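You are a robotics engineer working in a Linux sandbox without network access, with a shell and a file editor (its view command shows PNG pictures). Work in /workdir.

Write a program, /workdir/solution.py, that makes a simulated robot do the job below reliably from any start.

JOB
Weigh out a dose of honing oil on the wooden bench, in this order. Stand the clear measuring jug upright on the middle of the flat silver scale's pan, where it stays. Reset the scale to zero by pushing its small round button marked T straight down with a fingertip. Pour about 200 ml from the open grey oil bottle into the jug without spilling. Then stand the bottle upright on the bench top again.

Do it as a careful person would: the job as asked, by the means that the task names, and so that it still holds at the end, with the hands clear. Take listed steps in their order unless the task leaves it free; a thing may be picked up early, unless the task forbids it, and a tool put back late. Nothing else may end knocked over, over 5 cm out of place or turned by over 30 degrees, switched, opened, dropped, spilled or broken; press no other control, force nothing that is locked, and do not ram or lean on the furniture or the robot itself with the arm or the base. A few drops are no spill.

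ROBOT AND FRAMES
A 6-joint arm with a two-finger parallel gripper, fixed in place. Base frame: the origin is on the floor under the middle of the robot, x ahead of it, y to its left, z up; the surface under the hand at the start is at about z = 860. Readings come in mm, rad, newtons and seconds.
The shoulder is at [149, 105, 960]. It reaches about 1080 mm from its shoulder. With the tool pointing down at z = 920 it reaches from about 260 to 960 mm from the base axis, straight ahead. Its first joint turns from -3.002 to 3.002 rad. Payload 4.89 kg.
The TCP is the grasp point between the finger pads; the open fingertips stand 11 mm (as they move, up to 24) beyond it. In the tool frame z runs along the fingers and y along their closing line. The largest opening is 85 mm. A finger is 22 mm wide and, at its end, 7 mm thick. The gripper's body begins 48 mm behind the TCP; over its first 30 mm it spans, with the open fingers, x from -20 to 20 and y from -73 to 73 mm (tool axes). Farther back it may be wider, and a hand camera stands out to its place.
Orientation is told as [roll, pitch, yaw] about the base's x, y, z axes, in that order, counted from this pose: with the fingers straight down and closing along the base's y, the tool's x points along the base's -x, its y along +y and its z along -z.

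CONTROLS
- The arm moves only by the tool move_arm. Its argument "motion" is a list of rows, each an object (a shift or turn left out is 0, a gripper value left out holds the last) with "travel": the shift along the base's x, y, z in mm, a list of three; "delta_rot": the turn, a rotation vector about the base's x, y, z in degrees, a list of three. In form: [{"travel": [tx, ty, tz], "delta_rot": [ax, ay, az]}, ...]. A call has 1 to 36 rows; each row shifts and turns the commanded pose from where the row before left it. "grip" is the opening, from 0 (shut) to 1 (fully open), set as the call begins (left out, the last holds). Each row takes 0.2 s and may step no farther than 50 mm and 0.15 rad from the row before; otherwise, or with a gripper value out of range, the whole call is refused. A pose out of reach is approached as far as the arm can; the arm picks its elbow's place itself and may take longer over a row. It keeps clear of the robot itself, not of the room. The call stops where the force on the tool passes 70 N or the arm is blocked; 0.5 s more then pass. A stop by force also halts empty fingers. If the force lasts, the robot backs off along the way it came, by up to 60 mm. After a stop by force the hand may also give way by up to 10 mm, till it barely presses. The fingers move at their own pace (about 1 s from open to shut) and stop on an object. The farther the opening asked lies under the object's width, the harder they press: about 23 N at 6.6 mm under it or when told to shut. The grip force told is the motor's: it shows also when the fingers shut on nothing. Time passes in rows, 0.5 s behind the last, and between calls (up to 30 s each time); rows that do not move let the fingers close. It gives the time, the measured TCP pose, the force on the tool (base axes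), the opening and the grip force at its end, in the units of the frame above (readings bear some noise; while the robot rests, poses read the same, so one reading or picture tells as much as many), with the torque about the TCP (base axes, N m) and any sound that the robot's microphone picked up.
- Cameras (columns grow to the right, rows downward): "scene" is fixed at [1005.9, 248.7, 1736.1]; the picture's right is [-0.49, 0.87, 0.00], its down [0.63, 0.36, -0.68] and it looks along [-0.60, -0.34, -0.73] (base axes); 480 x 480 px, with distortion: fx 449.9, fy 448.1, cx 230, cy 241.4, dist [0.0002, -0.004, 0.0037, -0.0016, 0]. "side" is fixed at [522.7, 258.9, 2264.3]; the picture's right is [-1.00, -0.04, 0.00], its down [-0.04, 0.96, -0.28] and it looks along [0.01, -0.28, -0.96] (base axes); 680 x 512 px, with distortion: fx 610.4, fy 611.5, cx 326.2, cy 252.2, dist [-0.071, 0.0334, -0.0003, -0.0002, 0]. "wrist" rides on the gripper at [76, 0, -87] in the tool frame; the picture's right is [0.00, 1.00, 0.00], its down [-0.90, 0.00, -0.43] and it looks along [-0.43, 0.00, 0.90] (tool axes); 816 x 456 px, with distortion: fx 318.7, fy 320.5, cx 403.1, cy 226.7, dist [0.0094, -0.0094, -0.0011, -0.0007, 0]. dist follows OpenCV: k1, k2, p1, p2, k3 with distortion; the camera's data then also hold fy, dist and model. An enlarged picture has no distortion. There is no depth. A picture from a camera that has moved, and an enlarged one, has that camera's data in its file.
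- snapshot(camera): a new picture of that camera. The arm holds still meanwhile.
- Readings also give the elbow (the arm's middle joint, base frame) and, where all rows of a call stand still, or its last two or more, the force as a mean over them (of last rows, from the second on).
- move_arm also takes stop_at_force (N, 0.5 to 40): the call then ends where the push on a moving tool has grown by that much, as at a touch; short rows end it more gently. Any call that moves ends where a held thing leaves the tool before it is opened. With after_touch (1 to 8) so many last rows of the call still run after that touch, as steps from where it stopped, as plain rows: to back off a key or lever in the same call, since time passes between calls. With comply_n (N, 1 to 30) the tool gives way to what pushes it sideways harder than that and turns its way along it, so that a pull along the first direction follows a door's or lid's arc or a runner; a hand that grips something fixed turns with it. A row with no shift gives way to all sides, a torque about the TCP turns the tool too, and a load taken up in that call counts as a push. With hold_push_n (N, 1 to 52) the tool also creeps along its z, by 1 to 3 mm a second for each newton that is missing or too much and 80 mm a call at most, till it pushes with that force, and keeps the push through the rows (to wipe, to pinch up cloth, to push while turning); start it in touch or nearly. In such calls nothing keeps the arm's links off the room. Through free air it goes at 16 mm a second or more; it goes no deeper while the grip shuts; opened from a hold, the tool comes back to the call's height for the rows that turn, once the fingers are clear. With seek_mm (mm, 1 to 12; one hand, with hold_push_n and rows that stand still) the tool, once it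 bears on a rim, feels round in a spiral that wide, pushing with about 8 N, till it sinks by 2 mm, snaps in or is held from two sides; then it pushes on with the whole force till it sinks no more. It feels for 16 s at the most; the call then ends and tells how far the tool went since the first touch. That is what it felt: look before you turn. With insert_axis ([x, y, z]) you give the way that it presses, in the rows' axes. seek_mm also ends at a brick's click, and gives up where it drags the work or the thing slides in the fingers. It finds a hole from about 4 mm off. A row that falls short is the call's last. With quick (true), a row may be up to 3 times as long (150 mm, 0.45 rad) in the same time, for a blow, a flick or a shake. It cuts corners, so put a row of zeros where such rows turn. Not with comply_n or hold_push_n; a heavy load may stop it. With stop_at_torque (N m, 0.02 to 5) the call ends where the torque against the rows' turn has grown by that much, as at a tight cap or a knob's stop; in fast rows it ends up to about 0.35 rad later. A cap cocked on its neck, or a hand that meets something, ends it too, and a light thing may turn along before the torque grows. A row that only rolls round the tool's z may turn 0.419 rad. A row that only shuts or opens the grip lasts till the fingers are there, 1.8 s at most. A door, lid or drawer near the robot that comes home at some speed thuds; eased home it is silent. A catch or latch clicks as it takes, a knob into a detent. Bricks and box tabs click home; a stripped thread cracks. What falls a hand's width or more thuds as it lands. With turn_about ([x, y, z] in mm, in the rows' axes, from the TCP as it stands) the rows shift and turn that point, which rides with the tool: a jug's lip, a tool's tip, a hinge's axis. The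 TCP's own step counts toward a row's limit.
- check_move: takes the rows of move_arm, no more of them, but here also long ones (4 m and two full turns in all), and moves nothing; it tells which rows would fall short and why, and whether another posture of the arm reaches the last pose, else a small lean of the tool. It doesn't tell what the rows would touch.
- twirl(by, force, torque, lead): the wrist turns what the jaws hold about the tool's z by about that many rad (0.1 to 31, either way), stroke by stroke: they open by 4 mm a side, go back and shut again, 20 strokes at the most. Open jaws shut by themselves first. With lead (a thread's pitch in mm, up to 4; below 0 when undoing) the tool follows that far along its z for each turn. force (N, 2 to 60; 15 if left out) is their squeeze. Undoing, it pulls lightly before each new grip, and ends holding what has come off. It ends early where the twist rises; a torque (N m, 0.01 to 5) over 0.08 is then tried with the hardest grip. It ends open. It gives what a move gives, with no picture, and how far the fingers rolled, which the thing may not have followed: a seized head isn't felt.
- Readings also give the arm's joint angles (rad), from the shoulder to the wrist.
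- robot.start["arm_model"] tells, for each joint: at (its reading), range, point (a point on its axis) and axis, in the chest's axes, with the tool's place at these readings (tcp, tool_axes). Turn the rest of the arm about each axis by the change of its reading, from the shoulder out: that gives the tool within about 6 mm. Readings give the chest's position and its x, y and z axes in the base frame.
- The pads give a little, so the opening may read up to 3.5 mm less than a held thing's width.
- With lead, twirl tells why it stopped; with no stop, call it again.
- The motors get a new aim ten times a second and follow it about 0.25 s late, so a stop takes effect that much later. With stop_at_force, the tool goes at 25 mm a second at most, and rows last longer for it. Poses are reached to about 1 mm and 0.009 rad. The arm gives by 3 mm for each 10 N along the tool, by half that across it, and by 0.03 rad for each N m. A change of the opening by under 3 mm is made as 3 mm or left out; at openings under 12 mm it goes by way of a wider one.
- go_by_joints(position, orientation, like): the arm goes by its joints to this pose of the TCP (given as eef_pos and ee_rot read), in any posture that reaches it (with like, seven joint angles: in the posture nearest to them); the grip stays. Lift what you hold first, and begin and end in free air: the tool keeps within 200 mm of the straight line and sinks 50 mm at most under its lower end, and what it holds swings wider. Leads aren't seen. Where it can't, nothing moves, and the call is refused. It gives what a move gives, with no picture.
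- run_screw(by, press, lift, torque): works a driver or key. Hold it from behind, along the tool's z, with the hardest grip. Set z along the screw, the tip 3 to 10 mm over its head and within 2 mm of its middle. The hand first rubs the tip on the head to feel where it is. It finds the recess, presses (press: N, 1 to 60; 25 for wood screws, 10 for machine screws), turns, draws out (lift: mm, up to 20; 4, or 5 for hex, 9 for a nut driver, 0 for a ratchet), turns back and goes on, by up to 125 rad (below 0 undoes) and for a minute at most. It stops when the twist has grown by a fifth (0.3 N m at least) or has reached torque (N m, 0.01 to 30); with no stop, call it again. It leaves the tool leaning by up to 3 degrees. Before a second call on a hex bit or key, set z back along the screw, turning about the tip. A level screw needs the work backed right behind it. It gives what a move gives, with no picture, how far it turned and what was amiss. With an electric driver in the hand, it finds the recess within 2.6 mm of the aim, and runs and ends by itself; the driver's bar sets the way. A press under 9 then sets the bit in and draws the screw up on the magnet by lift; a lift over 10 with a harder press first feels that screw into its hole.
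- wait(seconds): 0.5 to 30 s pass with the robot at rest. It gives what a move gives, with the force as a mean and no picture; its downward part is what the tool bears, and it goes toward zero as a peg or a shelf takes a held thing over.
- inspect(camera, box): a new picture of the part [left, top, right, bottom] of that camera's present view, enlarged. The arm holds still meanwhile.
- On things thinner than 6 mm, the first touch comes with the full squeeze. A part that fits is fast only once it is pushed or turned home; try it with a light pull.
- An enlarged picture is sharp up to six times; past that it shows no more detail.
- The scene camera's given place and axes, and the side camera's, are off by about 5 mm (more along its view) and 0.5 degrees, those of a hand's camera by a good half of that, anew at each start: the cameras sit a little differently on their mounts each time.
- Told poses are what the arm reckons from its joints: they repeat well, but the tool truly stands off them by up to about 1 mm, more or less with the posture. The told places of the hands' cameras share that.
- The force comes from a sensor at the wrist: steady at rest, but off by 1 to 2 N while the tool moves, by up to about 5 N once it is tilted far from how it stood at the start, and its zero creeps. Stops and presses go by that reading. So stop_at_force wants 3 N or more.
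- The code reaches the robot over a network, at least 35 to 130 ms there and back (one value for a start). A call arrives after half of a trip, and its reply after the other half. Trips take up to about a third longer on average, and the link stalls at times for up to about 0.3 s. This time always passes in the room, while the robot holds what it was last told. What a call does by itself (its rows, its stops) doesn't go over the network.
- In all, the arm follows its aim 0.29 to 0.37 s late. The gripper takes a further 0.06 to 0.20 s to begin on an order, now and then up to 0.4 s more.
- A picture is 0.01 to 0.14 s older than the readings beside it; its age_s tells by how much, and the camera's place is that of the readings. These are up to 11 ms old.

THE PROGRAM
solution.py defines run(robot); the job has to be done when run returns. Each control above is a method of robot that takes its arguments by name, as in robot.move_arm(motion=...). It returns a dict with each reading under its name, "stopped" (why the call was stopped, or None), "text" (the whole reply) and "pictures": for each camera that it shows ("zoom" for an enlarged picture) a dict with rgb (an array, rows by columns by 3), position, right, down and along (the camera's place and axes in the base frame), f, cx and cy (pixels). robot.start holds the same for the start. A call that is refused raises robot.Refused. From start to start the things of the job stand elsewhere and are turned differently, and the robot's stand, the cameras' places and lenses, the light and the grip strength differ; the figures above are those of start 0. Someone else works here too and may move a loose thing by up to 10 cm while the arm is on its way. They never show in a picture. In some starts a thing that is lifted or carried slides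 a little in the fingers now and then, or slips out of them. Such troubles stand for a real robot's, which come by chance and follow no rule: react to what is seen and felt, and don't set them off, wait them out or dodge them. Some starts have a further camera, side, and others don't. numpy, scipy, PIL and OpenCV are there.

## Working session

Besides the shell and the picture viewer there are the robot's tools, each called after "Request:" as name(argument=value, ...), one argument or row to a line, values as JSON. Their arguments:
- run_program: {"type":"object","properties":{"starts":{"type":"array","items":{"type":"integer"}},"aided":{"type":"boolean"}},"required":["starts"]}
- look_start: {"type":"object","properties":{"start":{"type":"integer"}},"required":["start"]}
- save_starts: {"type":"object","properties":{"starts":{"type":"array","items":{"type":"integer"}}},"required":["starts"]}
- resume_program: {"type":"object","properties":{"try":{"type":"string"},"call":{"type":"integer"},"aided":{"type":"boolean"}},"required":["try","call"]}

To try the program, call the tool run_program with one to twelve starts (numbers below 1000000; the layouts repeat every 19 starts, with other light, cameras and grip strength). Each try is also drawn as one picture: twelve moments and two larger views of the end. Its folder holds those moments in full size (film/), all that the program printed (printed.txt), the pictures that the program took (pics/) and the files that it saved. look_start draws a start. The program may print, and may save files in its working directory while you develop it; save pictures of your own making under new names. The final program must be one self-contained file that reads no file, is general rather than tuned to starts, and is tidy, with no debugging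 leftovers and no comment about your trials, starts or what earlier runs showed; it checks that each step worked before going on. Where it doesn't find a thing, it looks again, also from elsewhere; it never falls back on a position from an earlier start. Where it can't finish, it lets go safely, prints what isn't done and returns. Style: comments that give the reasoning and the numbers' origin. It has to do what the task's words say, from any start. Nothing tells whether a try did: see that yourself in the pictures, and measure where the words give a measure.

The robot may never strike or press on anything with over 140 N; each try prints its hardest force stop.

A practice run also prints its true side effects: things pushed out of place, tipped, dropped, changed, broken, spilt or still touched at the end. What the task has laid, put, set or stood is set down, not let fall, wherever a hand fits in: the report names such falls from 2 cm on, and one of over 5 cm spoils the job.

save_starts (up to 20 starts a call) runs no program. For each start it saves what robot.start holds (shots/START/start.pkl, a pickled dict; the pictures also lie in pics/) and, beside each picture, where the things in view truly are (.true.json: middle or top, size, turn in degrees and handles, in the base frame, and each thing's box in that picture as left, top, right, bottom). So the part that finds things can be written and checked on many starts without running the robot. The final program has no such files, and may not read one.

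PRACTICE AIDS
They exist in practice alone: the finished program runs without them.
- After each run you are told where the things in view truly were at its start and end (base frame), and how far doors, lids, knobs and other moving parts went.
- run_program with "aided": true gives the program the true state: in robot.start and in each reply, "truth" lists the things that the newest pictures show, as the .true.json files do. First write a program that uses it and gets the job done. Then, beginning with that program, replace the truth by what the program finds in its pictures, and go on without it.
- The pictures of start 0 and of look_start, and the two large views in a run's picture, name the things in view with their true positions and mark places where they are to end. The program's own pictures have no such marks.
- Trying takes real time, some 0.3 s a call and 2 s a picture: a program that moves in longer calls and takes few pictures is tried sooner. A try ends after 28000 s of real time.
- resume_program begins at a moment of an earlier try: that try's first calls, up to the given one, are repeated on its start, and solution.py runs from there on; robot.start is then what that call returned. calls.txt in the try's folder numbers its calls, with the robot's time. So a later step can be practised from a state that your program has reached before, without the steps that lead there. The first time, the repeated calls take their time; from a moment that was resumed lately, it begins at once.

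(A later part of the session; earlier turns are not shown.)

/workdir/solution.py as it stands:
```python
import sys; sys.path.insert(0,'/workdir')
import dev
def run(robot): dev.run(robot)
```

```bash
cd /workdir && for k in 1 2 3 4; do echo == $k; grep -E "read_display|fit_held|still|look |stopped|thud" runs/018_start$k/log.txt | cut -c1-200 | awk '/fit_held/{printf "%s ", substr($0,16); next} {print}'; done
```

```text
== 1
   look scale [697.8 -83.1  -0.4] -> [701.  -81.4  -0.2] err (array([-3. , -1.4]), np.float64(-0.2))
   look scale [701.  -81.4  -0.2] -> [706.2 -78.2  -0.2] err (array([2.2, 1.8]), np.float64(-0.2))
   look bottle [590.6 118.9 100.8] -> [593.9 123.3 100.4] err (array([-0.1, -0.7]), np.float64(-0.6))
   look jug [ 447.5 -161.5   97. ] -> [ 451. -161.   97.] err (array([-0.23, -0.16]), np.float64(-1.0))
   still jug [  1.   0. 170.] 0.21 True
26 follow<shift<set_down<move<place_jug 16 t 48.2 [663.5, -120.1, 1004.7] F [0.1, 0.6, -1.4] M [-0.14, 0.08, 0.0] gap 5.1 33.8  stopped in row 5: the force on the tool changed by as much as was aske  
   look jug [703.3  -80.43 -45.09] -> [701.8  -79.43 316.  ] err (array([0.5 , 0.66]), np.float64(-1.0))
   look scale [703.89 -80.26  -0.2 ] -> [703.59 -79.96  -0.  ] err (array([-0.41,  0.04]), np.float64(0.0))
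   look scale [703.59 -79.96  -0.  ] -> [703.59 -79.66  -0.  ] err (array([-0.41,  0.34]), np.float64(0.0))
      read_display (0, 'tilt', 60.6)
   look bottle [593.9 123.3 100.4] -> [593.9 123.6 100. ] err (array([-0.1, -0.4]), np.float64(-1.0))
   still bottle [2. 1. 0.] 0.36 True
54 follow<shift<set_down<move<pour_oil 16 t 92.8 [574.0, 103.8, 1082.7] F [0.2, 0.3, -8.6] M [-0.02, 0.03, 0.01] gap 33.9 35.4  stopped in row 3: the force on the tool changed by as much as was aske  
   look bottle [574.54 104.36  80.04] -> [574.24 103.66  80.  ] err (array([ 0.24, -1.34]), np.float64(-1.0))
   still bottle [0. 1. 0.] 0.42 True
   still bottle [ 1. -5.  0.] 0.32 True
[-1. -6. -3.] [ 0. -2.  0.] [ 0. -2.  0.]       read_display (0, 'tilt', 54.7)
[ 0. -2.  0.]       read_display (0, 'tilt', 57.4)
[ 0. -2.  0.]       read_display (0, 'tilt', 58.8)
[-0.5  0.   0. ]       read_display (0, 'tilt', 60.9)
[ 0.  0. -1.]       read_display (0, 'tilt', 63.0)
[ 0.  0. -1.]       read_display (0, 'tilt', 65.3)
[ 0.  0. -1.]       read_display (0, 'tilt', 66.8)
[ 0.  0. -1.]       read_display (0, 'tilt', 69.0)
[ 0.  0. -1.]       read_display (0, 'tilt', 71.0)
[ 0.  0. -1.]       read_display (0, 'tilt', 73.0)
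[0. 0. 0.]       read_display (2, 'tilt', 75.1)
[0. 0. 0.]       read_display (16, 'tilt', 75.8)
[0. 0. 0.]       read_display (32, 'tilt', 76.9)
[0. 0. 0.]       read_display (46, 'tilt', 77.5)
[0. 0. 0.]       read_display (62, 'tilt', 78.0)
[0. 0. 0.]       read_display (77, 'tilt', 78.8)
[0. 0. 0.]       read_display (93, 'tilt', 79.7)
[0. 0. 0.]       read_display (108, 'tilt', 80.0)
[0. 0. 0.]       read_display (124, 'tilt', 81.0)
[0. 0. 0.]       read_display (141, 'tilt', 81.3)
[0. 0. 0.]       read_display (156, 'tilt', 81.7)
[0. 0. 0.]       read_display (168, 'tilt', 81.7)
[0. 0. 0.]       read_display (176, 'tilt', 81.3)
142 follow<shift<set_down<pour_once<pour_oil 16 t 164.4 [571.3, 84.6, 958.5] F [0.3, 0.5, -7.7] M [0.3, -0.09, 0.12] gap 57.3 35.6  stopped in row 7: the force on the tool changed by as much as was as
   look bottle [574.53 104.67  80.11] -> [574.13 101.37  80.4 ] err (array([ 0.13, -0.63]), np.float64(-0.6))
   look scale [703.59 -79.66  -0.  ] -> [703.89 -79.96  -0.  ] err (array([-0.11,  0.04]), np.float64(0.0))
      read_display (175, 'tilt', 60.4)
== 2
   look scale [719.5 -84.9   0.2] -> [720.7 -84.7  -0. ] err (array([ 2.7, -1.7]), np.float64(0.0))
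   look scale [720.7 -84.7  -0. ] -> [711. -83.  -0.] err (array([-7.,  0.]), np.float64(0.0))
   look bottle [468.7 195.  139.6] -> [463.4 196.7 138.4] err (array([-1.6, -0.3]), np.float64(0.4))
   look jug [ 580.5 -465.   209. ] -> [ 577. -463.  210.] err (array([-2.86, -1.  ]), np.float64(0.0))
   still jug [ -4.  -14.5  29. ] 0.04 False
   look jug [ 577. -463.  210.] -> [ 507.5 -528.   208. ] err (array([-2.49, -0.76]), np.float64(-1.0))
   still jug [ 1.5  1.  20. ] 0.24 True
34 follow<shift<set_down<move<place_jug 16 t 68.0 [676.5, -123.9, 1004.5] F [0.0, -0.5, -0.9] M [0.05, 0.03, 0.01] gap 5.2 28.2  stopped in row 6: the force on the tool changed by as much as was aske 
   look jug [717.18 -83.88 -45.09] -> [717.18 -82.38 310.  ] err (array([2.29, 1.11]), np.float64(-4.0))
   look scale [715.99 -83.03  -0.  ] -> [715.99 -83.03  -0.  ] err (array([-2.01, -0.03]), np.float64(0.0))
   look scale [715.99 -83.03  -0.  ] -> [715.69 -83.03   0.2 ] err (array([-2.31, -0.03]), np.float64(0.2))
      read_display (0, 'tilt', 60.5)
   look bottle [463.4 196.7 138.4] -> [463.4 196.7 138.4] err (array([-1.6, -0.3]), np.float64(0.4))
   still bottle [ 2. -1.  0.] 0.42 True
61 follow<shift<set_down<move<pour_oil 3 t 113.1 [463.3, 196.4, 1091.8] F [-0.1, -0.8, -8.2] M [0.13, -0.1, 0.0] gap 34.0 30.0  stopped in row 3: the force on the tool changed by as much as was aske  
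   look bottle [462.37 196.12  79.98] -> [460.07 195.52  77.  ] err (array([-1.93, -0.48]), np.float64(0.0))
   still bottle [2. 1. 0.] 0.45 True
   still bottle [2. 2. 0.] 0.27 True
[-2.  0. -4.] [0.5 0.  0. ] [0. 0. 0.]       read_display (0, 'tilt', 54.8)
[0. 0. 0.]       read_display (0, 'tilt', 56.8)
[0. 0. 0.]       read_display (0, 'tilt', 59.1)
[0. 0. 0.]       read_display (0, 'tilt', 61.1)
[0. 0. 0.]       read_display (0, 'tilt', 62.9)
[ 0. -2.  0.]       read_display (0, 'tilt', 64.9)
[ 0. -2.  0.]       read_display (0, 'tilt', 67.4)
[ 0. -2.  0.]       read_display (0, 'tilt', 69.1)
[ 0. -2.  0.]       read_display (0, 'tilt', 70.5)
[ 0. -2.  0.]       read_display (0, 'tilt', 73.4)
[0.5 0.  0. ]       read_display (2, 'tilt', 74.8)
[ 0. -2.  0.]       read_display (12, 'tilt', 75.8)
[ 0. -2.  0.]       read_display (28, 'tilt', 77.1)
[ 0. -2.  0.]       read_display (47, 'tilt', 77.7)
[ 0. -2.  0.]       read_display (60, 'tilt', 78.2)
[0.5 0.  0. ]       read_display (74, 'tilt', 79.0)
[0. 0. 0.]       read_display (93, 'tilt', 80.0)
[0. 0. 0.]       read_display (109, 'tilt', 80.0)
[ 0. -2.  0.]       read_display (124, 'tilt', 81.0)
[ 0.5 -2.   0. ]       read_display (142, 'tilt', 82.0)
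[ 0.5 -2.   0. ]       read_display (159, 'tilt', 82.0)
[ 0.5 -2.   0. ]       read_display (171, 'tilt', 82.0)
146 follow<shift<set_down<pour_once<pour_oil 16 t 185.6 [454.7, 175.8, 961.8] F [0.0, -1.6, -9.7] M [0.16, -0.06, 0.11] gap 57.2 30.6  stopped in row 5: the force on the tool changed by as much as was
   look bottle [459.43 195.78  76.87] -> [458.43 195.08  76.6 ] err (array([-1.57, -0.92]), np.float64(-0.4))
   look scale [715.69 -83.03   0.2 ] -> [715.99 -83.33  -0.  ] err (array([-2.01, -0.33]), np.float64(0.0))
      read_display (172, 'tilt', 60.4)
== 3
   look scale [ 802.7 -127.5    0. ] -> [ 807.9 -127.5    0. ] err (array([-2.1,  2.5]), np.float64(0.0))
   look scale [ 807.9 -127.5    0. ] -> [ 812.2 -129.    -0. ] err (array([2.2, 1. ]), np.float64(0.0))
   look bottle [675.9 239.6 149. ] -> [678.9 241.9 148.4] err (array([-0.1, -0.1]), np.float64(0.4))
   look jug [ 537.5 -342.   142. ] -> [ 541.  -341.5  141. ] err (array([-0.43,  1.57]), np.float64(0.0))
   still jug [ 0.  0. 39.] 0.17 True
26 follow<shift<set_down<move<place_jug 16 t 44.8 [761.1, -156.9, 1003.6] F [0.0, 0.0, -1.3] M [-0.01, 0.03, 0.01] gap 5.3 25.1  stopped in row 6: the force on the tool changed by as much as was aske 
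   look jug [ 810.13 -128.2   -59.91] -> [ 808.63 -129.2   301.  ] err (array([-0.13, -1.91]), np.float64(0.0))
   look scale [ 809.93 -128.63    0.  ] -> [ 810.13 -128.63    0.  ] err (array([0.13, 1.37]), np.float64(0.0))
   look scale [ 810.13 -128.63    0.  ] -> [ 809.83 -128.53   -0.  ] err (array([-0.17,  1.47]), np.float64(0.0))
      read_display (0, 'tilt', 68.3)
   look bottle [678.9 241.9 148.4] -> [678.9 241.9 148.4] err (array([-0.1, -0.1]), np.float64(0.4))
   still bottle [0. 2. 0.] 0.37 True
54 follow<shift<set_down<move<pour_oil 16 t 94.3 [679.2, 241.8, 1083.1] F [0.0, 0.2, -8.0] M [-0.03, -0.01, 0.02] gap 34.0 26.5  stopped in row 4: the force on the tool changed by as much as was aske 
   look bottle [680.76 241.28  94.88] -> [680.06 241.58  94.6 ] err (array([ 0.06, -0.42]), np.float64(0.6))
   still bottle [-1.  1.  0.] 0.45 True
   still bottle [ 0. -7.  0.] 0.28 True
[ 0. -4. -1.] [ 0. -2.  1.] [0. 0. 1.]       read_display (0, 'tilt', 54.8)
[0. 0. 1.]       read_display (0, 'tilt', 56.8)
[ 0. -2.  1.]       read_display (0, 'tilt', 59.1)
[0. 0. 0.]       read_display (0, 'tilt', 61.0)
[0. 0. 0.]       read_display (0, 'tilt', 62.9)
[ 0. -2.  1.]       read_display (0, 'tilt', 65.2)
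[0. 0. 0.]       read_display (0, 'tilt', 66.9)
[0. 0. 1.]       read_display (0, 'tilt', 69.1)
[0. 0. 1.]       read_display (0, 'tilt', 70.7)
[0. 0. 0.]       read_display (0, 'tilt', 73.3)
[0. 0. 0.]       read_display (3, 'tilt', 74.9)
[0. 0. 0.]       read_display (15, 'tilt', 76.0)
[0. 0. 0.]       read_display (31, 'tilt', 77.0)
[0. 0. 0.]       read_display (46, 'tilt', 77.2)
[ 0. -2.  1.]       read_display (59, 'tilt', 78.3)
[ 0. -2.  1.]       read_display (79, 'tilt', 78.8)
[ 0. -2.  0.]       read_display (93, 'tilt', 79.3)
[0. 2. 1.]       read_display (109, 'tilt', 80.4)
[0. 2. 1.]       read_display (129, 'tilt', 80.9)
[ 0. -2.  1.]       read_display (144, 'tilt', 81.4)
[ 0. -2.  1.]       read_display (157, 'tilt', 81.4)
[ 0. -2.  1.]       read_display (168, 'tilt', 82.1)
[ 0. -2.  1.]       read_display (178, 'tilt', 81.6)
142 follow<shift<set_down<pour_once<pour_oil 16 t 166.4 [681.0, 221.7, 960.0] F [0.6, 2.3, -4.1] M [-0.19, 0.07, 0.21] gap 57.3 26.3  stopped in row 7: the force on the tool changed by as much as was 
   look bottle [679.45 241.77  94.81] -> [680.05 238.77  95.  ] err (array([ 0.05, -0.23]), np.float64(0.0))
   look scale [ 809.83 -128.53   -0.  ] -> [ 810.13 -128.53   -0.  ] err (array([0.13, 1.47]), np.float64(0.0))
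      read_display (178, 'tilt', 68.4)
== 4
   look scale [ 584.4 -178.8   -0. ] -> [ 583.3 -177.9    0.2] err (array([-6.7,  2.1]), np.float64(0.2))
   look scale [ 583.3 -177.9    0.2] -> [ 591.7 -179.     0.4] err (array([1.7, 1. ]), np.float64(0.4))
   look bottle [385.   12.9 121.2] -> [390.3   8.2 119.6] err (array([-0.7,  0.2]), np.float64(-0.4))
   look jug [ 499.  -415.5   74. ] -> [ 504.5 -416.    69. ] err (array([1.49, 1.83]), np.float64(1.0))
   still jug [ -0.5  -2.5 -12. ] 0.15 True
26 follow<shift<set_down<move<place_jug 16 t 46.6 [547.4, -219.3, 1003.2] F [0.5, -0.1, -0.8] M [0.0, 0.11, 0.03] gap 5.2 24.3  stopped in row 6: the force on the tool changed by as much as was aske  
   look jug [ 588.14 -178.99  -44.81] -> [ 590.64 -180.99  310.  ] err (array([ 4.56, -1.69]), np.float64(-3.0))
   look scale [ 587.41 -179.17    0.2 ] -> [ 587.31 -179.07    0.6 ] err (array([-2.69,  0.93]), np.float64(0.6))
   look scale [ 587.31 -179.07    0.6 ] -> [ 586.91 -178.17    0.8 ] err (array([-3.09,  1.83]), np.float64(0.8))
      read_display (0, 'tilt', 60.3)
   look bottle [390.3   8.2 119.6] -> [390.    8.2 120. ] err (array([-1. ,  0.2]), np.float64(0.0))
   still bottle [1. 0. 0.] 0.4 True
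54 follow<shift<set_down<move<pour_oil 16 t 92.0 [389.9, 8.1, 1083.0] F [-0.2, 0.0, -8.5] M [0.02, -0.01, 0.01] gap 34.0 25.8  stopped in row 3: the force on the tool changed by as much as was aske   
   look bottle [390.59   7.09  79.58] -> [392.19   6.39  78.8 ] err (array([-0.81, -0.61]), np.float64(-0.2))
   still bottle [ 0. -1.  0.] 0.49 True
   still bottle [2. 9. 0.] 0.3 True
[ 4.5 -6.  -8. ] [ 0.5 -2.   2. ] [ -0.5   6.  -16. ] 75 follow<shift<set_down<pour_once<pour_oil 16 t 138.3 [386.7, -12.8, 959.2] F [-0.7, -0.5, -2.7] M [-0.42, 0.22, 0.06] gap 57.2 25.6  stopped in row 7: the force on the tool changed by as much as was
   look bottle [390.49   6.66  78.28] -> [390.49   3.06  78.4 ] err (array([-0.51, -0.94]), np.float64(-0.6))
   look scale [ 586.91 -178.17    0.8 ] -> [ 587.31 -179.27    0.4 ] err (array([-2.69,  0.73]), np.float64(0.4))
      read_display (0, 'tilt', 60.5)
   look jug [ 590.64 -180.99  310.  ] -> [ 587.14 -178.49  312.  ] err (array([1.06, 0.81]), np.float64(-1.0))
   look scale [ 587.31 -179.27    0.4 ] -> [ 587.21 -178.37    0.6 ] err (array([-2.79,  1.63]), np.float64(0.6))
   look bottle [390.49   3.06  78.4 ] -> [390.19   2.86  78.4 ] err (array([-0.81, -1.14]), np.float64(-0.6))
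   still bottle [ 0. -1.  0.] 0.49 True
   still bottle [2. 8. 0.] 0.29 True
[ 6. -8. -5.] [0.5 0.  1. ] [0.5 2.  0. ]       read_display (None, 'tilt', 54.6)
[-0.5  2.  -2. ]       read_display (None, 'tilt', 57.3)
[0.5 2.  0. ]       read_display (None, 'tilt', 58.8)
[-0.5  2.  -2. ]       read_display (0, 'tilt', 60.9)
[ 0.  2. -1.]       read_display (0, 'tilt', 63.2)
[-0.5  2.  -2. ]       read_display (0, 'tilt', 64.7)
[-0.5  2.  -2. ]       read_display (0, 'tilt', 67.1)
[0.5 2.  0. ]       read_display (0, 'tilt', 69.3)
[-0.5  2.  -2. ]       read_display (0, 'tilt', 71.0)
[ 0.  2. -1.]       read_display (0, 'tilt', 72.8)
[-0.5  2.  -2. ]       read_display (0, 'tilt', 75.0)
[-0.5  2.  -2. ]       read_display (0, 'tilt', 77.0)
[-0.5  2.  -2. ]       read_display (12, 'tilt', 79.1)
[-0.5  2.  -2. ]       read_display (32, 'tilt', 79.8)
[-0.5  2.  -2. ]       read_display (48, 'tilt', 80.3)
[-0.5  2.  -2. ]       read_display (63, 'tilt', 81.1)
[-0.5  2.  -2. ]       read_display (79, 'tilt', 81.9)
[-0.5  2.  -2. ]       read_display (96, 'tilt', 82.6)
[-0.5  2.  -2. ]       read_display (112, 'tilt', 83.1)
[ 0.  2. -1.]       read_display (128, 'tilt', 84.0)
[-0.5  2.  -2. ]       read_display (145, 'tilt', 84.1)
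[-0.5  2.  -2. ]       read_display (160, 'tilt', 84.8)
[-0.5  2.  -2. ]       read_display (173, 'tilt', 84.8)
175 follow<shift<set_down<pour_once<pour_oil 5 t 220.1 [385.6, -17.7, 970.0] F [-0.5, 0.7, -4.6] M [-0.51, 0.18, 0.0] gap 57.2 25.7  stopped in row 5: the force on the tool changed by as much as was a
   look bottle [389.82   1.16  78.33] -> [392.72   9.86  73.4 ] err (array([-1.28, -0.14]), np.float64(-0.6))
   look scale [ 587.21 -178.37    0.6 ] -> [ 587.11 -178.77    0.6 ] err (array([-2.89,  1.23]), np.float64(0.6))
      read_display (175, 'tilt', 60.4)
```

```bash
cd /workdir; ls; wc -l src/*; cat build.py; cat dev.py
```

```text
__pycache__
build.py
collect.py
collect2.py
data.py
dev.py
devlib.py
digits.py
disp.py
kin.py
lay.py
m1.py
mont.py
pics
runs
s2.py
s3.py
search1.py
shots
sol.py
solution.py
src
start0
summ.py
t1.py
t10.py
t11.py
t12.py
t13.py
t14.py
t15.py
t16.py
t17.py
t2.py
t3.py
t4.py
t5.py
t6.py
t7.py
t8.py
t9.py
v
vis.py
  139 src/a_head.py
  304 src/b_see.py
   56 src/c_read.py
  169 src/d_arm.py
  155 src/e_plan.py
  151 src/f_sight.py
  294 src/g_job.py
 1268 total
import glob,sys
s=''.join(open(f).read() for f in sorted(glob.glob('/workdir/src/*.py'))).rstrip()+'\n'
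open('/workdir/sol.py','w').write(s)
if 'final' in sys.argv: open('/workdir/solution.py','w').write(s)
"""dev wrapper: logs every call, and the truth when aided"""
import sys,time,pickle,traceback; sys.path.insert(0,'/workdir')
import numpy as np, sol
np.set_printoptions(precision=2,suppress=True,linewidth=200)
class Log:
    def __init__(s,r): s.r=r; s.start=r.start; s.Refused=r.Refused; s.T={}; s.n=0; s.data=[]; s.real={}; s.reads=[]; s.note(r.start); s.last=r.start; s.f=open('log.txt','w')
    def note(s,r):
        t=r.get('truth')
        if t:
            if isinstance(t,dict): t=t.get('things',t)
            s.T.update({x['name']:x for x in t})
    def __getattr__(s,name):
        def f(**k):
            t0=time.time(); r=getattr(s.r,name)(**k); s.real.setdefault(name,[]).append(time.time()-t0); s.n+=1; s.note(r)
            who='<'.join(x.name for x in traceback.extract_stack()[-2::-1] if x.filename.endswith('sol.py') and x.name not in('run','<genexpr>','<lambda>'))[:60]
            if 'eef_pos' in r:
                s.last=r; ex=''; s.reads.append((who,{a:b for a,b in r.items() if a not in('pictures','text','truth')},dict(s.T)))
                R=sol.Rotation.from_euler('xyz',r['ee_rot']).as_matrix()@sol.DOWNWARD
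                for nm in('measuring jug','honing oil bottle'):
                    t=s.T.get(nm)
                    if t and np.linalg.norm(np.array(t['centre'])-r['eef_pos'])<135: ex+=f" {nm[-3:]} {((np.array(t['centre'])-r['eef_pos'])@R).round()} tilt {t.get('tilt')} foot {t.get('foot_top_z',[0])[0]}"
                print(s.n,who,len(k.get('motion',[])),'t',r['time_s'],r['eef_pos'],'F',r.get('mean force',r['wrist_force']),'M',r['moment'],'gap',r['finger_gap'],r['finger_force'],r.get('heard',''),(r['stopped'] or '')[:70],[kk for kk in r if 'reach' in kk] or '',ex,file=s.f,flush=True)
            else:
                print(s.n,who,name,file=s.f,flush=True)
                for p in r['pictures'].values(): s.data.append((who,p,dict(s.T),{a:s.last[a] for a in('eef_pos','ee_rot','time_s')}))
            return r
        return f
def run(robot,cls=None,save=True):
    if 'scene' not in robot.start.get('pictures',{}) or 'eef_pos' not in robot.start:
        st=dict(robot.wait(seconds=0.5)); st['pictures']={}
        for c in('wrist','scene','side'):
            try: r=robot.snapshot(camera=c); st['pictures'].update(r['pictures']); st['truth']=r.get('truth')
            except Exception as e: pass
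        robot.start=st
    L=Log(robot); job=(cls or sol.Job)(L); t=time.time()
    fit=job.sight.look_at
    def look_at(name,guess,**k):
        p=fit(name,guess,**k); T=L.T.get(dict(jug='measuring jug',bottle='honing oil bottle',scale='parts scale pan')[name]); e=''
        if T and p is not None:
            c=np.array(T.get('centre') or T['top']); y=T['yaw']
            if name=='jug': c=c-16*sol.toward(y)
            e=((p-c)[:2],round(sol.wrap(p[2]-y-(90 if name=='scale' else 0),180 if name=='bottle' else 360),1))
        print('   look',name,guess,'->',p,'err',e,file=L.f,flush=True); return p
    job.sight.look_at=look_at
    f0=job.sight.fit
    def fit2(name,view,guess):
        r=f0(name,view,guess)
        if 'dist' not in view.picture: print('   fit',name,r[0],round(r[1],2),file=L.f)
        return r
    job.sight.fit=fit2
    def logged(mod,name,fmt):
        f=getattr(mod,name)
        def g(*a,**k):
            r=f(*a,**k); print('     ',name,fmt(a,r),file=L.f,flush=True); return r
        setattr(mod,name,g)
    logged(sol,'fit_held',lambda a,r:r-(a[1] if len(a)>1 else 0))
    logged(sol,'read_display',lambda a,r:(r,'tilt',round(float(np.degrees(np.arccos(np.clip(job.arm.tool[2,:3]@sol.SIDE_GRASP[2,:3],-1,1)))),1)))
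    w=job.sight.wide
    def still(name):
        v=w(); job.sight.wide=lambda:v; p=job.poses[name]
        r=f0(name,v,p) if name=='jug' else sol.fit_mouth(v,p); ok=sol.Sight.still_there(job.sight,name); job.sight.wide=w
        print('   still',name,r[0]-p,round(r[1],2),ok,file=L.f); return ok
    job.sight.still_there=still
    try: job.run(); print('DONE',job.grams)
    except sol.Failed as e: print('FAILED',e); traceback.print_exc(limit=-3)
    finally:
        print('robot time',L.last['time_s'],'calls',L.n,'real',round(time.time()-t),'cpu',round(time.process_time()),'offset',job.sight.offset)
        print({k:(len(v),round(sum(v))) for k,v in L.real.items()})
        pickle.dump(L.reads,open('reads.pkl','wb'))
        if save: pickle.dump(L.data,open('pics.pkl','wb'))
```

```bash
cd /workdir; cat src/a_head.py src/b_see.py
```

```text
"""Weigh out 200 ml of honing oil: jug onto the scale, tare, pour, bottle back on the bench.

Lengths are in mm and angles in degrees, in the robot's base frame, unless a name says otherwise.
The pose of a thing that stands upright is (x, y, heading).
"""
import collections
import contextlib
import functools
import itertools

import cv2
import numpy as np
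from scipy.spatial.distance import cdist
from scipy.spatial.transform import Rotation

# ------------------------------------------------------------------------------------------------
# The things. Their sizes are measured from pictures; their places are found anew in every run.
# ------------------------------------------------------------------------------------------------
BENCH = 860.0                  # height of the bench top

# Jug: origin on its axis, heading along the handle, the spout opposite.
JUG_HEIGHT = 145.0
JUG_RIM, JUG_FOOT, JUG_FLOOR, JUG_SPOUT, JUG_HANDLE = 58.0, 50.0, 47.5, 69.5, 102.0   # radii

# Scale: origin in the middle of the pan, heading away from the reader of the display.
PAN = BENCH + 18.0
PLATE_BACK, PLATE_FRONT, PLATE_SIDE, PLATE_CORNER = 91.0, -125.0, 84.0, 20.0
BUTTON, BUTTON_RADIUS = np.array([-104.0, -55.0, 3.0]), 9.0
DISPLAY, DISPLAY_HALF = np.array([-103.5, 0.0, 0.0]), (12.0, 30.0)

# Bottle: origin in the middle of its foot, heading along the wide side. Each line of the profile
# is a height, the half width, the half thickness and the exponent of that superellipse.
BOTTLE_PROFILE = np.array([[0, 56, 27, 4], [5, 58, 29, 4], [145, 58, 29, 4], [152, 56, 28, 4],
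                           [160, 50, 26, 3.7], [170, 40, 23.5, 3.3], [180, 29, 21, 2.8],
                           [190, 19.5, 18, 2.3], [197, 17, 17, 2], [223, 17, 17, 2]])
MOUTH_RADIUS = 17.0
MOUTH_SEEN = 210.0             # height of the dark opening as the camera sees it
LIP = 223.0                    # height of the edge that the oil runs over

UP = np.array([0.0, 0.0, 1.0])


class Failed(Exception):
    """The job can't be carried on."""


# ------------------------------------------------------------------------------------------------
# Geometry
# ------------------------------------------------------------------------------------------------
def turn(axis, degrees):
    return Rotation.from_rotvec(np.radians(degrees) * np.asarray(axis, float)).as_matrix()


def turn_y(degrees):
    return turn([0, 1, 0], degrees)


def turn_z(degrees):
    return turn(UP, degrees)


def toward(degrees):
    """The level unit vector(s) of that heading."""
    a = np.radians(degrees)
    return np.stack([np.cos(a), np.sin(a), np.zeros_like(a)], -1)


def bearing(vector):
    return np.degrees(np.arctan2(vector[1], vector[0]))


def wrap(degrees, period=360.0):
    return (degrees + period / 2) % period - period / 2


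def at(pose, z):
    return np.array([pose[0], pose[1], z])


def apart(a, b):
    """Level distance of two poses or points."""
    return float(np.hypot(a[0] - b[0], a[1] - b[1]))


def placed(points, poses, z):
    """Points of a thing's own frame in the base frame, for one pose or an array of poses."""
    points, poses = np.asarray(points, float), np.asarray(poses, float)
    poses = poses.reshape(poses.shape[:-1] + (1,) * (points.ndim - 1) + (3,))
    origin = poses * [1, 1, 0] + z * UP
    return (origin + points[..., :1] * toward(poses[..., 2])
            + points[..., 1:2] * toward(poses[..., 2] + 90) + points[..., 2:] * UP)


def circle(radius, z=0.0, count=36):
    return radius * toward(np.arange(count) * 360.0 / count) + z * UP


def superellipse(a, b, power, z, count=48):
    ray = circle(1.0, 0.0, count)
    reach = (abs(ray[:, 0] / a) ** power + abs(ray[:, 1] / b) ** power) ** (-1 / power)
    return ray * reach[:, None] + z * UP


def bottle_ring(z, count=48):
    a, b, power = (np.interp(z, BOTTLE_PROFILE[:, 0], BOTTLE_PROFILE[:, k]) for k in (1, 2, 3))
    return superellipse(a, b, power, z, count)


def evenly(loop, count):
    """Evenly spaced points on a closed line."""
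    loop = np.vstack([loop, loop[:1]])
    length = np.r_[0, np.cumsum(np.linalg.norm(np.diff(loop, axis=0), axis=1))]
    marks = np.linspace(0, length[-1], count, endpoint=False)
    return np.stack([np.interp(marks, length, loop[:, k]) for k in range(3)], -1)


def rounded_box(x0, x1, y0, y1, corner, count=80):
    """Points, counterclockwise, on a level rectangle with rounded corners."""
    hubs = np.array([(x1 - corner, y1 - corner, 0), (x0 + corner, y1 - corner, 0),
                     (x0 + corner, y0 + corner, 0), (x1 - corner, y0 + corner, 0)])
    return evenly(np.vstack([hub + corner * toward(90 * k + np.linspace(0, 90, 8))
                             for k, hub in enumerate(hubs)]), count)


def outward(loop):
    """Unit normals of a level, counterclockwise loop of points."""
    normal = np.cross(np.roll(loop, -1, 0) - np.roll(loop, 1, 0), UP)
    return normal / np.linalg.norm(normal, axis=1, keepdims=True)


# The spout is a bulge of the rim, about 15 degrees wide to either side.
RIM_LINE = np.array([(JUG_RIM + (JUG_SPOUT - JUG_RIM) * np.exp(-((a - 180) / 15) ** 2)) * toward(a)
                     for a in np.arange(0.0, 360.0, 4.0)]) + JUG_HEIGHT * UP
PLATE_LINE = rounded_box(PLATE_FRONT, PLATE_BACK, -PLATE_SIDE, PLATE_SIDE, PLATE_CORNER)
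DISPLAY_LINE = DISPLAY + rounded_box(-DISPLAY_HALF[0], DISPLAY_HALF[0],
                                     -DISPLAY_HALF[1], DISPLAY_HALF[1], 1.0, 32)
BOTTLE_SKIN = np.vstack([bottle_ring(z) for z in np.linspace(0, LIP, 45)])


# ------------------------------------------------------------------------------------------------
# Seeing
# ------------------------------------------------------------------------------------------------
LIGHT, WARM, GREEN = range(3)
# Colours are taken as logarithms, so that a difference is a ratio, whatever the brightness.
# WARM (red against blue) sets wood apart from all grey things, and stains don't change it.
CHANNELS = np.array([[1 / 3, 1 / 3, 1 / 3], [1, 0, -1], [-0.5, 1, -0.5]], np.float32)


class Camera:
    """A camera's lens, from the data of a picture, and its frame (right, down, along, place)."""

    def __init__(self, picture, pose):
        self.picture = picture
        self.eye, self.axes = pose[:3, 3], pose[:3, :3].T

    def pixel(self, points):
        local = (np.asarray(points, float) - self.eye) @ self.axes.T
        depth = np.maximum(local[..., 2], 1e-3)
        x, y = np.clip(local[..., 0] / depth, -2, 2), np.clip(local[..., 1] / depth, -2, 2)
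        k1, k2, p1, p2, k3 = self.picture.get('dist', np.zeros(5))
        r2 = x * x + y * y
        k = 1 + r2 * (k1 + r2 * (k2 + r2 * k3))
        x, y = (x * k + 2 * p1 * x * y + p2 * (r2 + 2 * x * x),
                y * k + 2 * p2 * x * y + p1 * (r2 + 2 * y * y))
        f = self.picture['f']
        return np.stack([self.picture['cx'] + f * x,
                         self.picture['cy'] + self.picture.get('fy', f) * y], -1)


def camera_frame(picture):
    axes = np.array([picture['right'], picture['down'], picture['along']], float).T
    return frame(axes, picture['position'])


class View(Camera):
    """A picture with its camera, whose told place is put right by `correction`."""

    def __init__(self, picture, correction=0.0):
        super().__init__(picture, shifted(camera_frame(picture), correction))
        rgb = cv2.GaussianBlur(np.float32(picture['rgb']), (0, 0), 0.8)
        self.colours = np.log(rgb + 4) @ CHANNELS.T      # the 4 keeps the grain of black small

    def sample(self, points):
        """The colours that show at these points of the room; NaN outside the picture."""
        pixels = np.float32(self.pixel(points))
        table = pixels.reshape(-1, pixels.shape[-2], 2)
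        seen = cv2.remap(self.colours, table, None, cv2.INTER_LINEAR, borderValue=(np.nan,) * 3)
        return seen.reshape(pixels.shape[:-1] + (3,))


class Chart:
    """A level grid over the bench, onto which pictures are flattened."""
    STEP = 2.0

    def __init__(self, x0, x1, y0, y1):
        self.corner = np.array([x0, y0])
        x, y = np.meshgrid(np.arange(x0, x1, self.STEP), np.arange(y0, y1, self.STEP))
        self.points = np.stack([x, y, np.zeros_like(x)], -1)

    @classmethod
    def around(cls, pose, reach):
        return cls(pose[0] - reach, pose[0] + reach, pose[1] - reach, pose[1] + reach)

    def flatten(self, view, z):
        return view.sample(self.points + z * UP)

    def mean_at(self, image, offsets):
        """For every cell, the mean of the image at these offsets from it."""
        cells = np.rint(np.reshape(offsets, (-1, 3))[:, :2] / self.STEP).astype(int)
        half = abs(cells).max()
        kernel = np.zeros((2 * half + 1,) * 2, np.float32)
        np.add.at(kernel, (half + cells[:, 1], half + cells[:, 0]), 1 / len(cells))
        return cv2.filter2D(np.float32(image), -1, kernel, borderType=cv2.BORDER_CONSTANT)

    def read(self, image, points):
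        cells = np.rint((np.asarray(points)[..., :2] - self.corner) / self.STEP).astype(int)
        return image[np.clip(cells[..., 1], 0, image.shape[0] - 1),
                     np.clip(cells[..., 0], 0, image.shape[1] - 1)]

    def peaks(self, votes, count, spacing=40.0):
        """The places of the highest votes, best first."""
        votes, found = votes.copy(), []
        for _ in range(count):
            spot = self.points[np.unravel_index(votes.argmax(), votes.shape)]
            found.append(spot)
            votes[np.linalg.norm(self.points - spot, axis=-1) < spacing] = -np.inf
        return found


def wood_colour(views):
    """The bench fills most of a survey picture, so it is the median of all brownish pixels."""
    colours = np.vstack([view.colours[::4, ::4].reshape(-1, 3) for view in views])
    brown = (colours[:, WARM] > 0.22) & (colours[:, WARM] < 0.9) & (abs(colours[:, GREEN]) < 0.25)
    if brown.mean() < 0.05:
        raise Failed('the wooden bench is not in view')
    return np.median(colours[brown], axis=0)


def warmth(colours, wood):
    """1 on bare wood, 0.6 to 0.9 on wood behind the clear jug, under 0.5 on grey things."""
    return np.nan_to_num(colours[..., WARM] / wood[WARM])


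def is_wood(colours, wood):
    """Wood, bare or behind the jug. Red things are too warm, the bottle's brown label too dark."""
    warm = warmth(colours, wood)
    mask = ((warm > 0.58) & (warm < 1.5) & (abs(colours[..., GREEN] - wood[GREEN]) < 0.1)
            & (colours[..., LIGHT] > wood[LIGHT] - 0.55))
    return cv2.morphologyEx(np.uint8(mask), cv2.MORPH_OPEN, np.ones((3, 3), np.uint8)) > 0


def saturate(size, typical):
    """Evidence from 0 to 1, so that no single glint can outvote a whole outline."""
    size = np.nan_to_num(size)
    return size / (size + typical)


def edge_evidence(view, line, normals, poses, z, gap):
    """How well steps in colour follow a line of a thing, for each of its poses."""
    step = (view.sample(placed(line + gap * normals, poses, z))
            - view.sample(placed(line - gap * normals, poses, z)))
    return saturate(np.linalg.norm(step * [1, 2, 4], axis=-1), 0.3).mean(-1)


def refine(evidence, pose, stages):
    """Grid search round a pose. A stage is (shift, turn, gap); the evidence takes the gap, which
    is the width over which it feels for an edge."""
    for shift, swing, gap in stages:
        ticks = np.linspace(-1, 1, 7)
        steps = np.unique(np.array(list(itertools.product(ticks, repeat=3))) * [shift, shift, swing], axis=0)
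        poses = pose + steps
        pose = poses[evidence(poses, gap).argmax()]
    return pose


def rated(evidence, pose):
    """The pose, and by how much it fits better than its neighbours: clutter fits anywhere."""
    neighbours = pose + np.vstack([circle(10.0, count=8), circle(16.0, count=8)])
    return pose, float(evidence(pose, 1.5) - np.median(evidence(neighbours, 1.5)))


def scale_candidates(views, chart, wood):
    """The scale is the grey patch of its size that has wood all round it."""
    bare = np.any([is_wood(chart.flatten(view, PAN), wood) for view in views], axis=0)
    inside = np.vstack([PLATE_LINE - d * outward(PLATE_LINE) for d in (6, 12, 18)])
    outside = np.vstack([PLATE_LINE + d * outward(PLATE_LINE) for d in (8, 12, 16)])
    middle = np.array([(PLATE_BACK + PLATE_FRONT) / 2, 0, 0])
    headings = np.arange(-90.0, 90.0, 5.0)
    votes = np.array([chart.mean_at(bare, (outside - middle) @ turn_z(h).T)
                      - chart.mean_at(bare, (inside - middle) @ turn_z(h).T) for h in headings])
    found = []
    for spot in chart.peaks(votes.max(0), 2, spacing=100.0):
        heading = chart.read(headings[votes.argmax(0)], spot)
        found += [spot - middle[0] * toward(h) + h * UP for h in (heading, heading + 180)]
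    return found


def panel_evidence(view, poses, gap):
    """The dark button and the greenish display, each against the silver right round it."""
    button = BUTTON + circle(BUTTON_RADIUS, count=16)
    dark = (view.sample(placed(button + gap * outward(button), poses, PAN))
            - view.sample(placed(button - gap * outward(button), poses, PAN)))[..., LIGHT]
    green = (view.sample(placed(DISPLAY_LINE - gap * outward(DISPLAY_LINE), poses, PAN))
             - view.sample(placed(DISPLAY_LINE + gap * outward(DISPLAY_LINE), poses, PAN)))[..., GREEN]
    return (saturate(np.maximum(dark, 0), 0.3).mean(-1)
            + saturate(np.maximum(green, 0), 0.03).mean(-1)) / 2


def fit_scale(view, pose):
    def evidence(poses, gap):
        plate = edge_evidence(view, PLATE_LINE, outward(PLATE_LINE), poses, PAN, gap)
        return (plate + panel_evidence(view, poses, gap)) / 2
    stages = ((12.0, 6.0, 5.0), (6.0, 3.0, 3.0), (2.4, 1.2, 2.0), (0.9, 0.6, 1.5))
    return rated(evidence, refine(evidence, pose, stages))


def jug_candidates(views, chart, wood):
    """Over wood the jug's rim is a thin greyish ring, and its floor a greyish disc."""
    votes = 0
    for view in views:
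        warm = np.clip(warmth(chart.flatten(view, BENCH + JUG_HEIGHT), wood), 0.45, 1.1)
        thin = cv2.morphologyEx(np.float32(warm), cv2.MORPH_BLACKHAT, np.ones((5, 5), np.uint8))
        rim = chart.mean_at(np.minimum(thin / 0.15, 1), circle(JUG_RIM, count=180))
        warm = warmth(chart.flatten(view, BENCH), wood)
        floor = chart.mean_at((warm > 0.45) & (warm < 0.9), [circle(r) for r in (15, 25, 35, 42)])
        votes = votes + rim * (0.3 + floor)
    return chart.peaks(votes, 3)


def line_evidence(view, line, poses, z, gap):
    """Like edge_evidence, for a thin line: it differs from both of its sides in the same sense."""
    inner, middle, outer = (view.sample(placed(line + d * outward(line), poses, z))
                            for d in (-1.5 * gap, 0, 1.5 * gap))
    a, b = middle - inner, middle - outer
    ridge = np.where(a * b > 0, np.minimum(abs(a), abs(b)), 0)
    return saturate(np.linalg.norm(ridge * [1, 2, 0], axis=-1), 0.08).mean(-1)


def fit_jug(view, spot, z):
    """From above: the two circles give the place, spout and handle the heading. z is the foot."""
    floor = circle(JUG_FLOOR, 4.0)
    sides = np.array([[x, y, JUG_HEIGHT - 7] for y in (-10, 10) for x in range(62, 88, 4)], float)

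    def round_parts(poses, gap, rim=circle(JUG_RIM, JUG_HEIGHT, 90)):
        return (0.5 * line_evidence(view, rim, poses, z, gap)
                + 0.35 * edge_evidence(view, floor, outward(floor), poses, z, 1.5 * gap))

    def whole(poses, gap):
        handle = edge_evidence(view, sides, np.sign(sides) * [0, 1, 0], poses, z, 1.5 * gap)
        return round_parts(poses, gap, RIM_LINE) + 0.15 * handle

    pose = refine(round_parts, at(spot, 0.0), ((12.0, 0.0, 3.0), (4.5, 0.0, 2.0), (1.5, 0.0, 1.5)))
    poses = np.array([at(pose, heading) for heading in np.arange(0.0, 360.0, 3.0)])
    return rated(whole, refine(whole, poses[whole(poses, 2.0).argmax()], [(1.5, 3.0, 1.5)]))


def bottle_candidates(views, chart, wood):
    """A place where no view sees wood through an upright column, with a grey top and with bare
    bench round it; all the more so if the dark disc of the mouth shows."""
    core = [circle(r, count=12) for r in (8, 16, 24)]
    solid, grey, mouth = 1.0, [], 0.0
    for view in views:
        layers = [chart.flatten(view, BENCH + z) for z in (20, 60, 100, 140, 170)]
        solid = solid * chart.mean_at(~np.any([is_wood(c, wood) for c in layers], axis=0), core)
        top = layers[-1]
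        grey.append(chart.mean_at((abs(warmth(top, wood)) < 0.5) & (abs(top[..., GREEN]) < 0.08)
                                  & (top[..., LIGHT] > wood[LIGHT] - 0.8), core))
        light = chart.flatten(view, BENCH + MOUTH_SEEN)[..., LIGHT] - wood[LIGHT]
        light = np.clip(np.nan_to_num(light, nan=-2), -1.2, -0.5)
        sides = [chart.mean_at(light, [r * toward(a + np.arange(0, 45, 9)) for r in (20, 23)])
                 for a in range(0, 360, 45)]
        inside = chart.mean_at(light, [circle(r) for r in (3, 7, 10, 13)])
        mouth = mouth + np.maximum(np.sort(sides, axis=0)[1:5].mean(0) - inside, 0) ** 2
    bare = np.any([is_wood(chart.flatten(view, BENCH), wood) for view in views], axis=0)
    clear = chart.mean_at(bare, [circle(r) for r in (70, 80)])
    return (chart.peaks(solid ** 2 * np.max(grey, axis=0) * clear ** 2 * (0.1 + mouth), 2)
            + chart.peaks(solid * clear * mouth, 2))


def bottle_outline(view, pose):
    """The line on the bottle's body, in its own frame, that this view sees as its outline."""
    body = BOTTLE_SKIN[BOTTLE_SKIN[:, 2] < 190]      # the body is convex up to the neck
    hull = cv2.convexHull(np.float32(view.pixel(placed(body, pose, BENCH))), returnPoints=False)
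    line = evenly(body[hull.ravel()], 72)
    eye = (view.eye - at(pose, BENCH)) @ turn_z(pose[2])
    normals = np.cross(np.roll(line, -1, 0) - np.roll(line, 1, 0), line - eye)
    return line, normals / np.linalg.norm(normals, axis=1, keepdims=True)


def mouth_evidence(view, poses, gap):
    mouth = circle(MOUTH_RADIUS, MOUTH_SEEN)
    return edge_evidence(view, mouth, outward(mouth), poses, BENCH, gap)


def fit_mouth(view, spot):
    evidence = functools.partial(mouth_evidence, view)
    return rated(evidence, refine(evidence, spot, ((12.0, 0.0, 4.0), (3.0, 0.0, 2.0))))


def fit_bottle(view, spot):
    """The mouth gives the place, the outline of the body the heading."""
    def evidence_near(pose):
        line, normals = bottle_outline(view, pose)
        return lambda poses, gap: (mouth_evidence(view, poses, gap)
                                   + edge_evidence(view, line, normals, poses, BENCH, gap)) / 2

    mouth, _ = fit_mouth(view, spot)
    poses = [at(mouth, heading) for heading in np.arange(0.0, 180.0, 5.0)]
    pose = max(poses, key=lambda p: evidence_near(p)(p, 4.0))
    for stage in ((4.5, 6.0, 3.0), (1.8, 2.4, 2.0), (0.9, 1.2, 1.5)):
        pose = refine(evidence_near(pose), pose, [stage])
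    return rated(evidence_near(pose), pose)


# The shoulder of the bottle held for pouring, as the hand camera sees it from some 63 mm: pairs of
# a place down the picture and the half width there.
HELD_SHOULDER = np.array([[-32, 23.6], [-27, 23.4], [-18, 22.7], [-10, 22.0], [-7, 22.3],
                          [-1, 23.9], [8, 25.8], [13, 26.5], [18, 26.6], [23, 25.9]])


def fit_held(view, usual=None):
    """Where the held bottle's shoulder is, along the camera's axes. It is taken to be in its
    usual place unless another fits clearly better: against grey, its edges can be faint."""
    down = np.linspace(*HELD_SHOULDER[[0, -1], 0], 24)
    half = np.interp(down, *HELD_SHOULDER.T)
    line = np.vstack([np.stack([side * half, down, np.full(24, 63.0)], -1) for side in (-1, 1)])

    def evidence(shifts, gap):
        left, right = (view.sample(view.eye + (line + shifts[:, None] + [d, 0, 0]) @ view.axes)
                       for d in (-gap, gap))
        return saturate(np.linalg.norm((left - right) * [1, 2, 4], axis=-1), 0.1).mean(-1)

    # The fingers keep it from moving sideways.
    sideways = np.arange(-6.0, 6.1, 0.5) if usual is None else usual[0] + np.array([-0.5, 0, 0.5])
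    reach = 8 if usual is None else 24
    shifts = np.array(list(itertools.product(sideways, range(-reach, reach + 1, 2),
                                             range(-reach, reach + 1))), float)
    scores = evidence(shifts, 0.6)
    if usual is not None:
        scores += 0.08 * (np.linalg.norm(shifts - usual, axis=1) < 4)
    return shifts[scores.argmax()]
```

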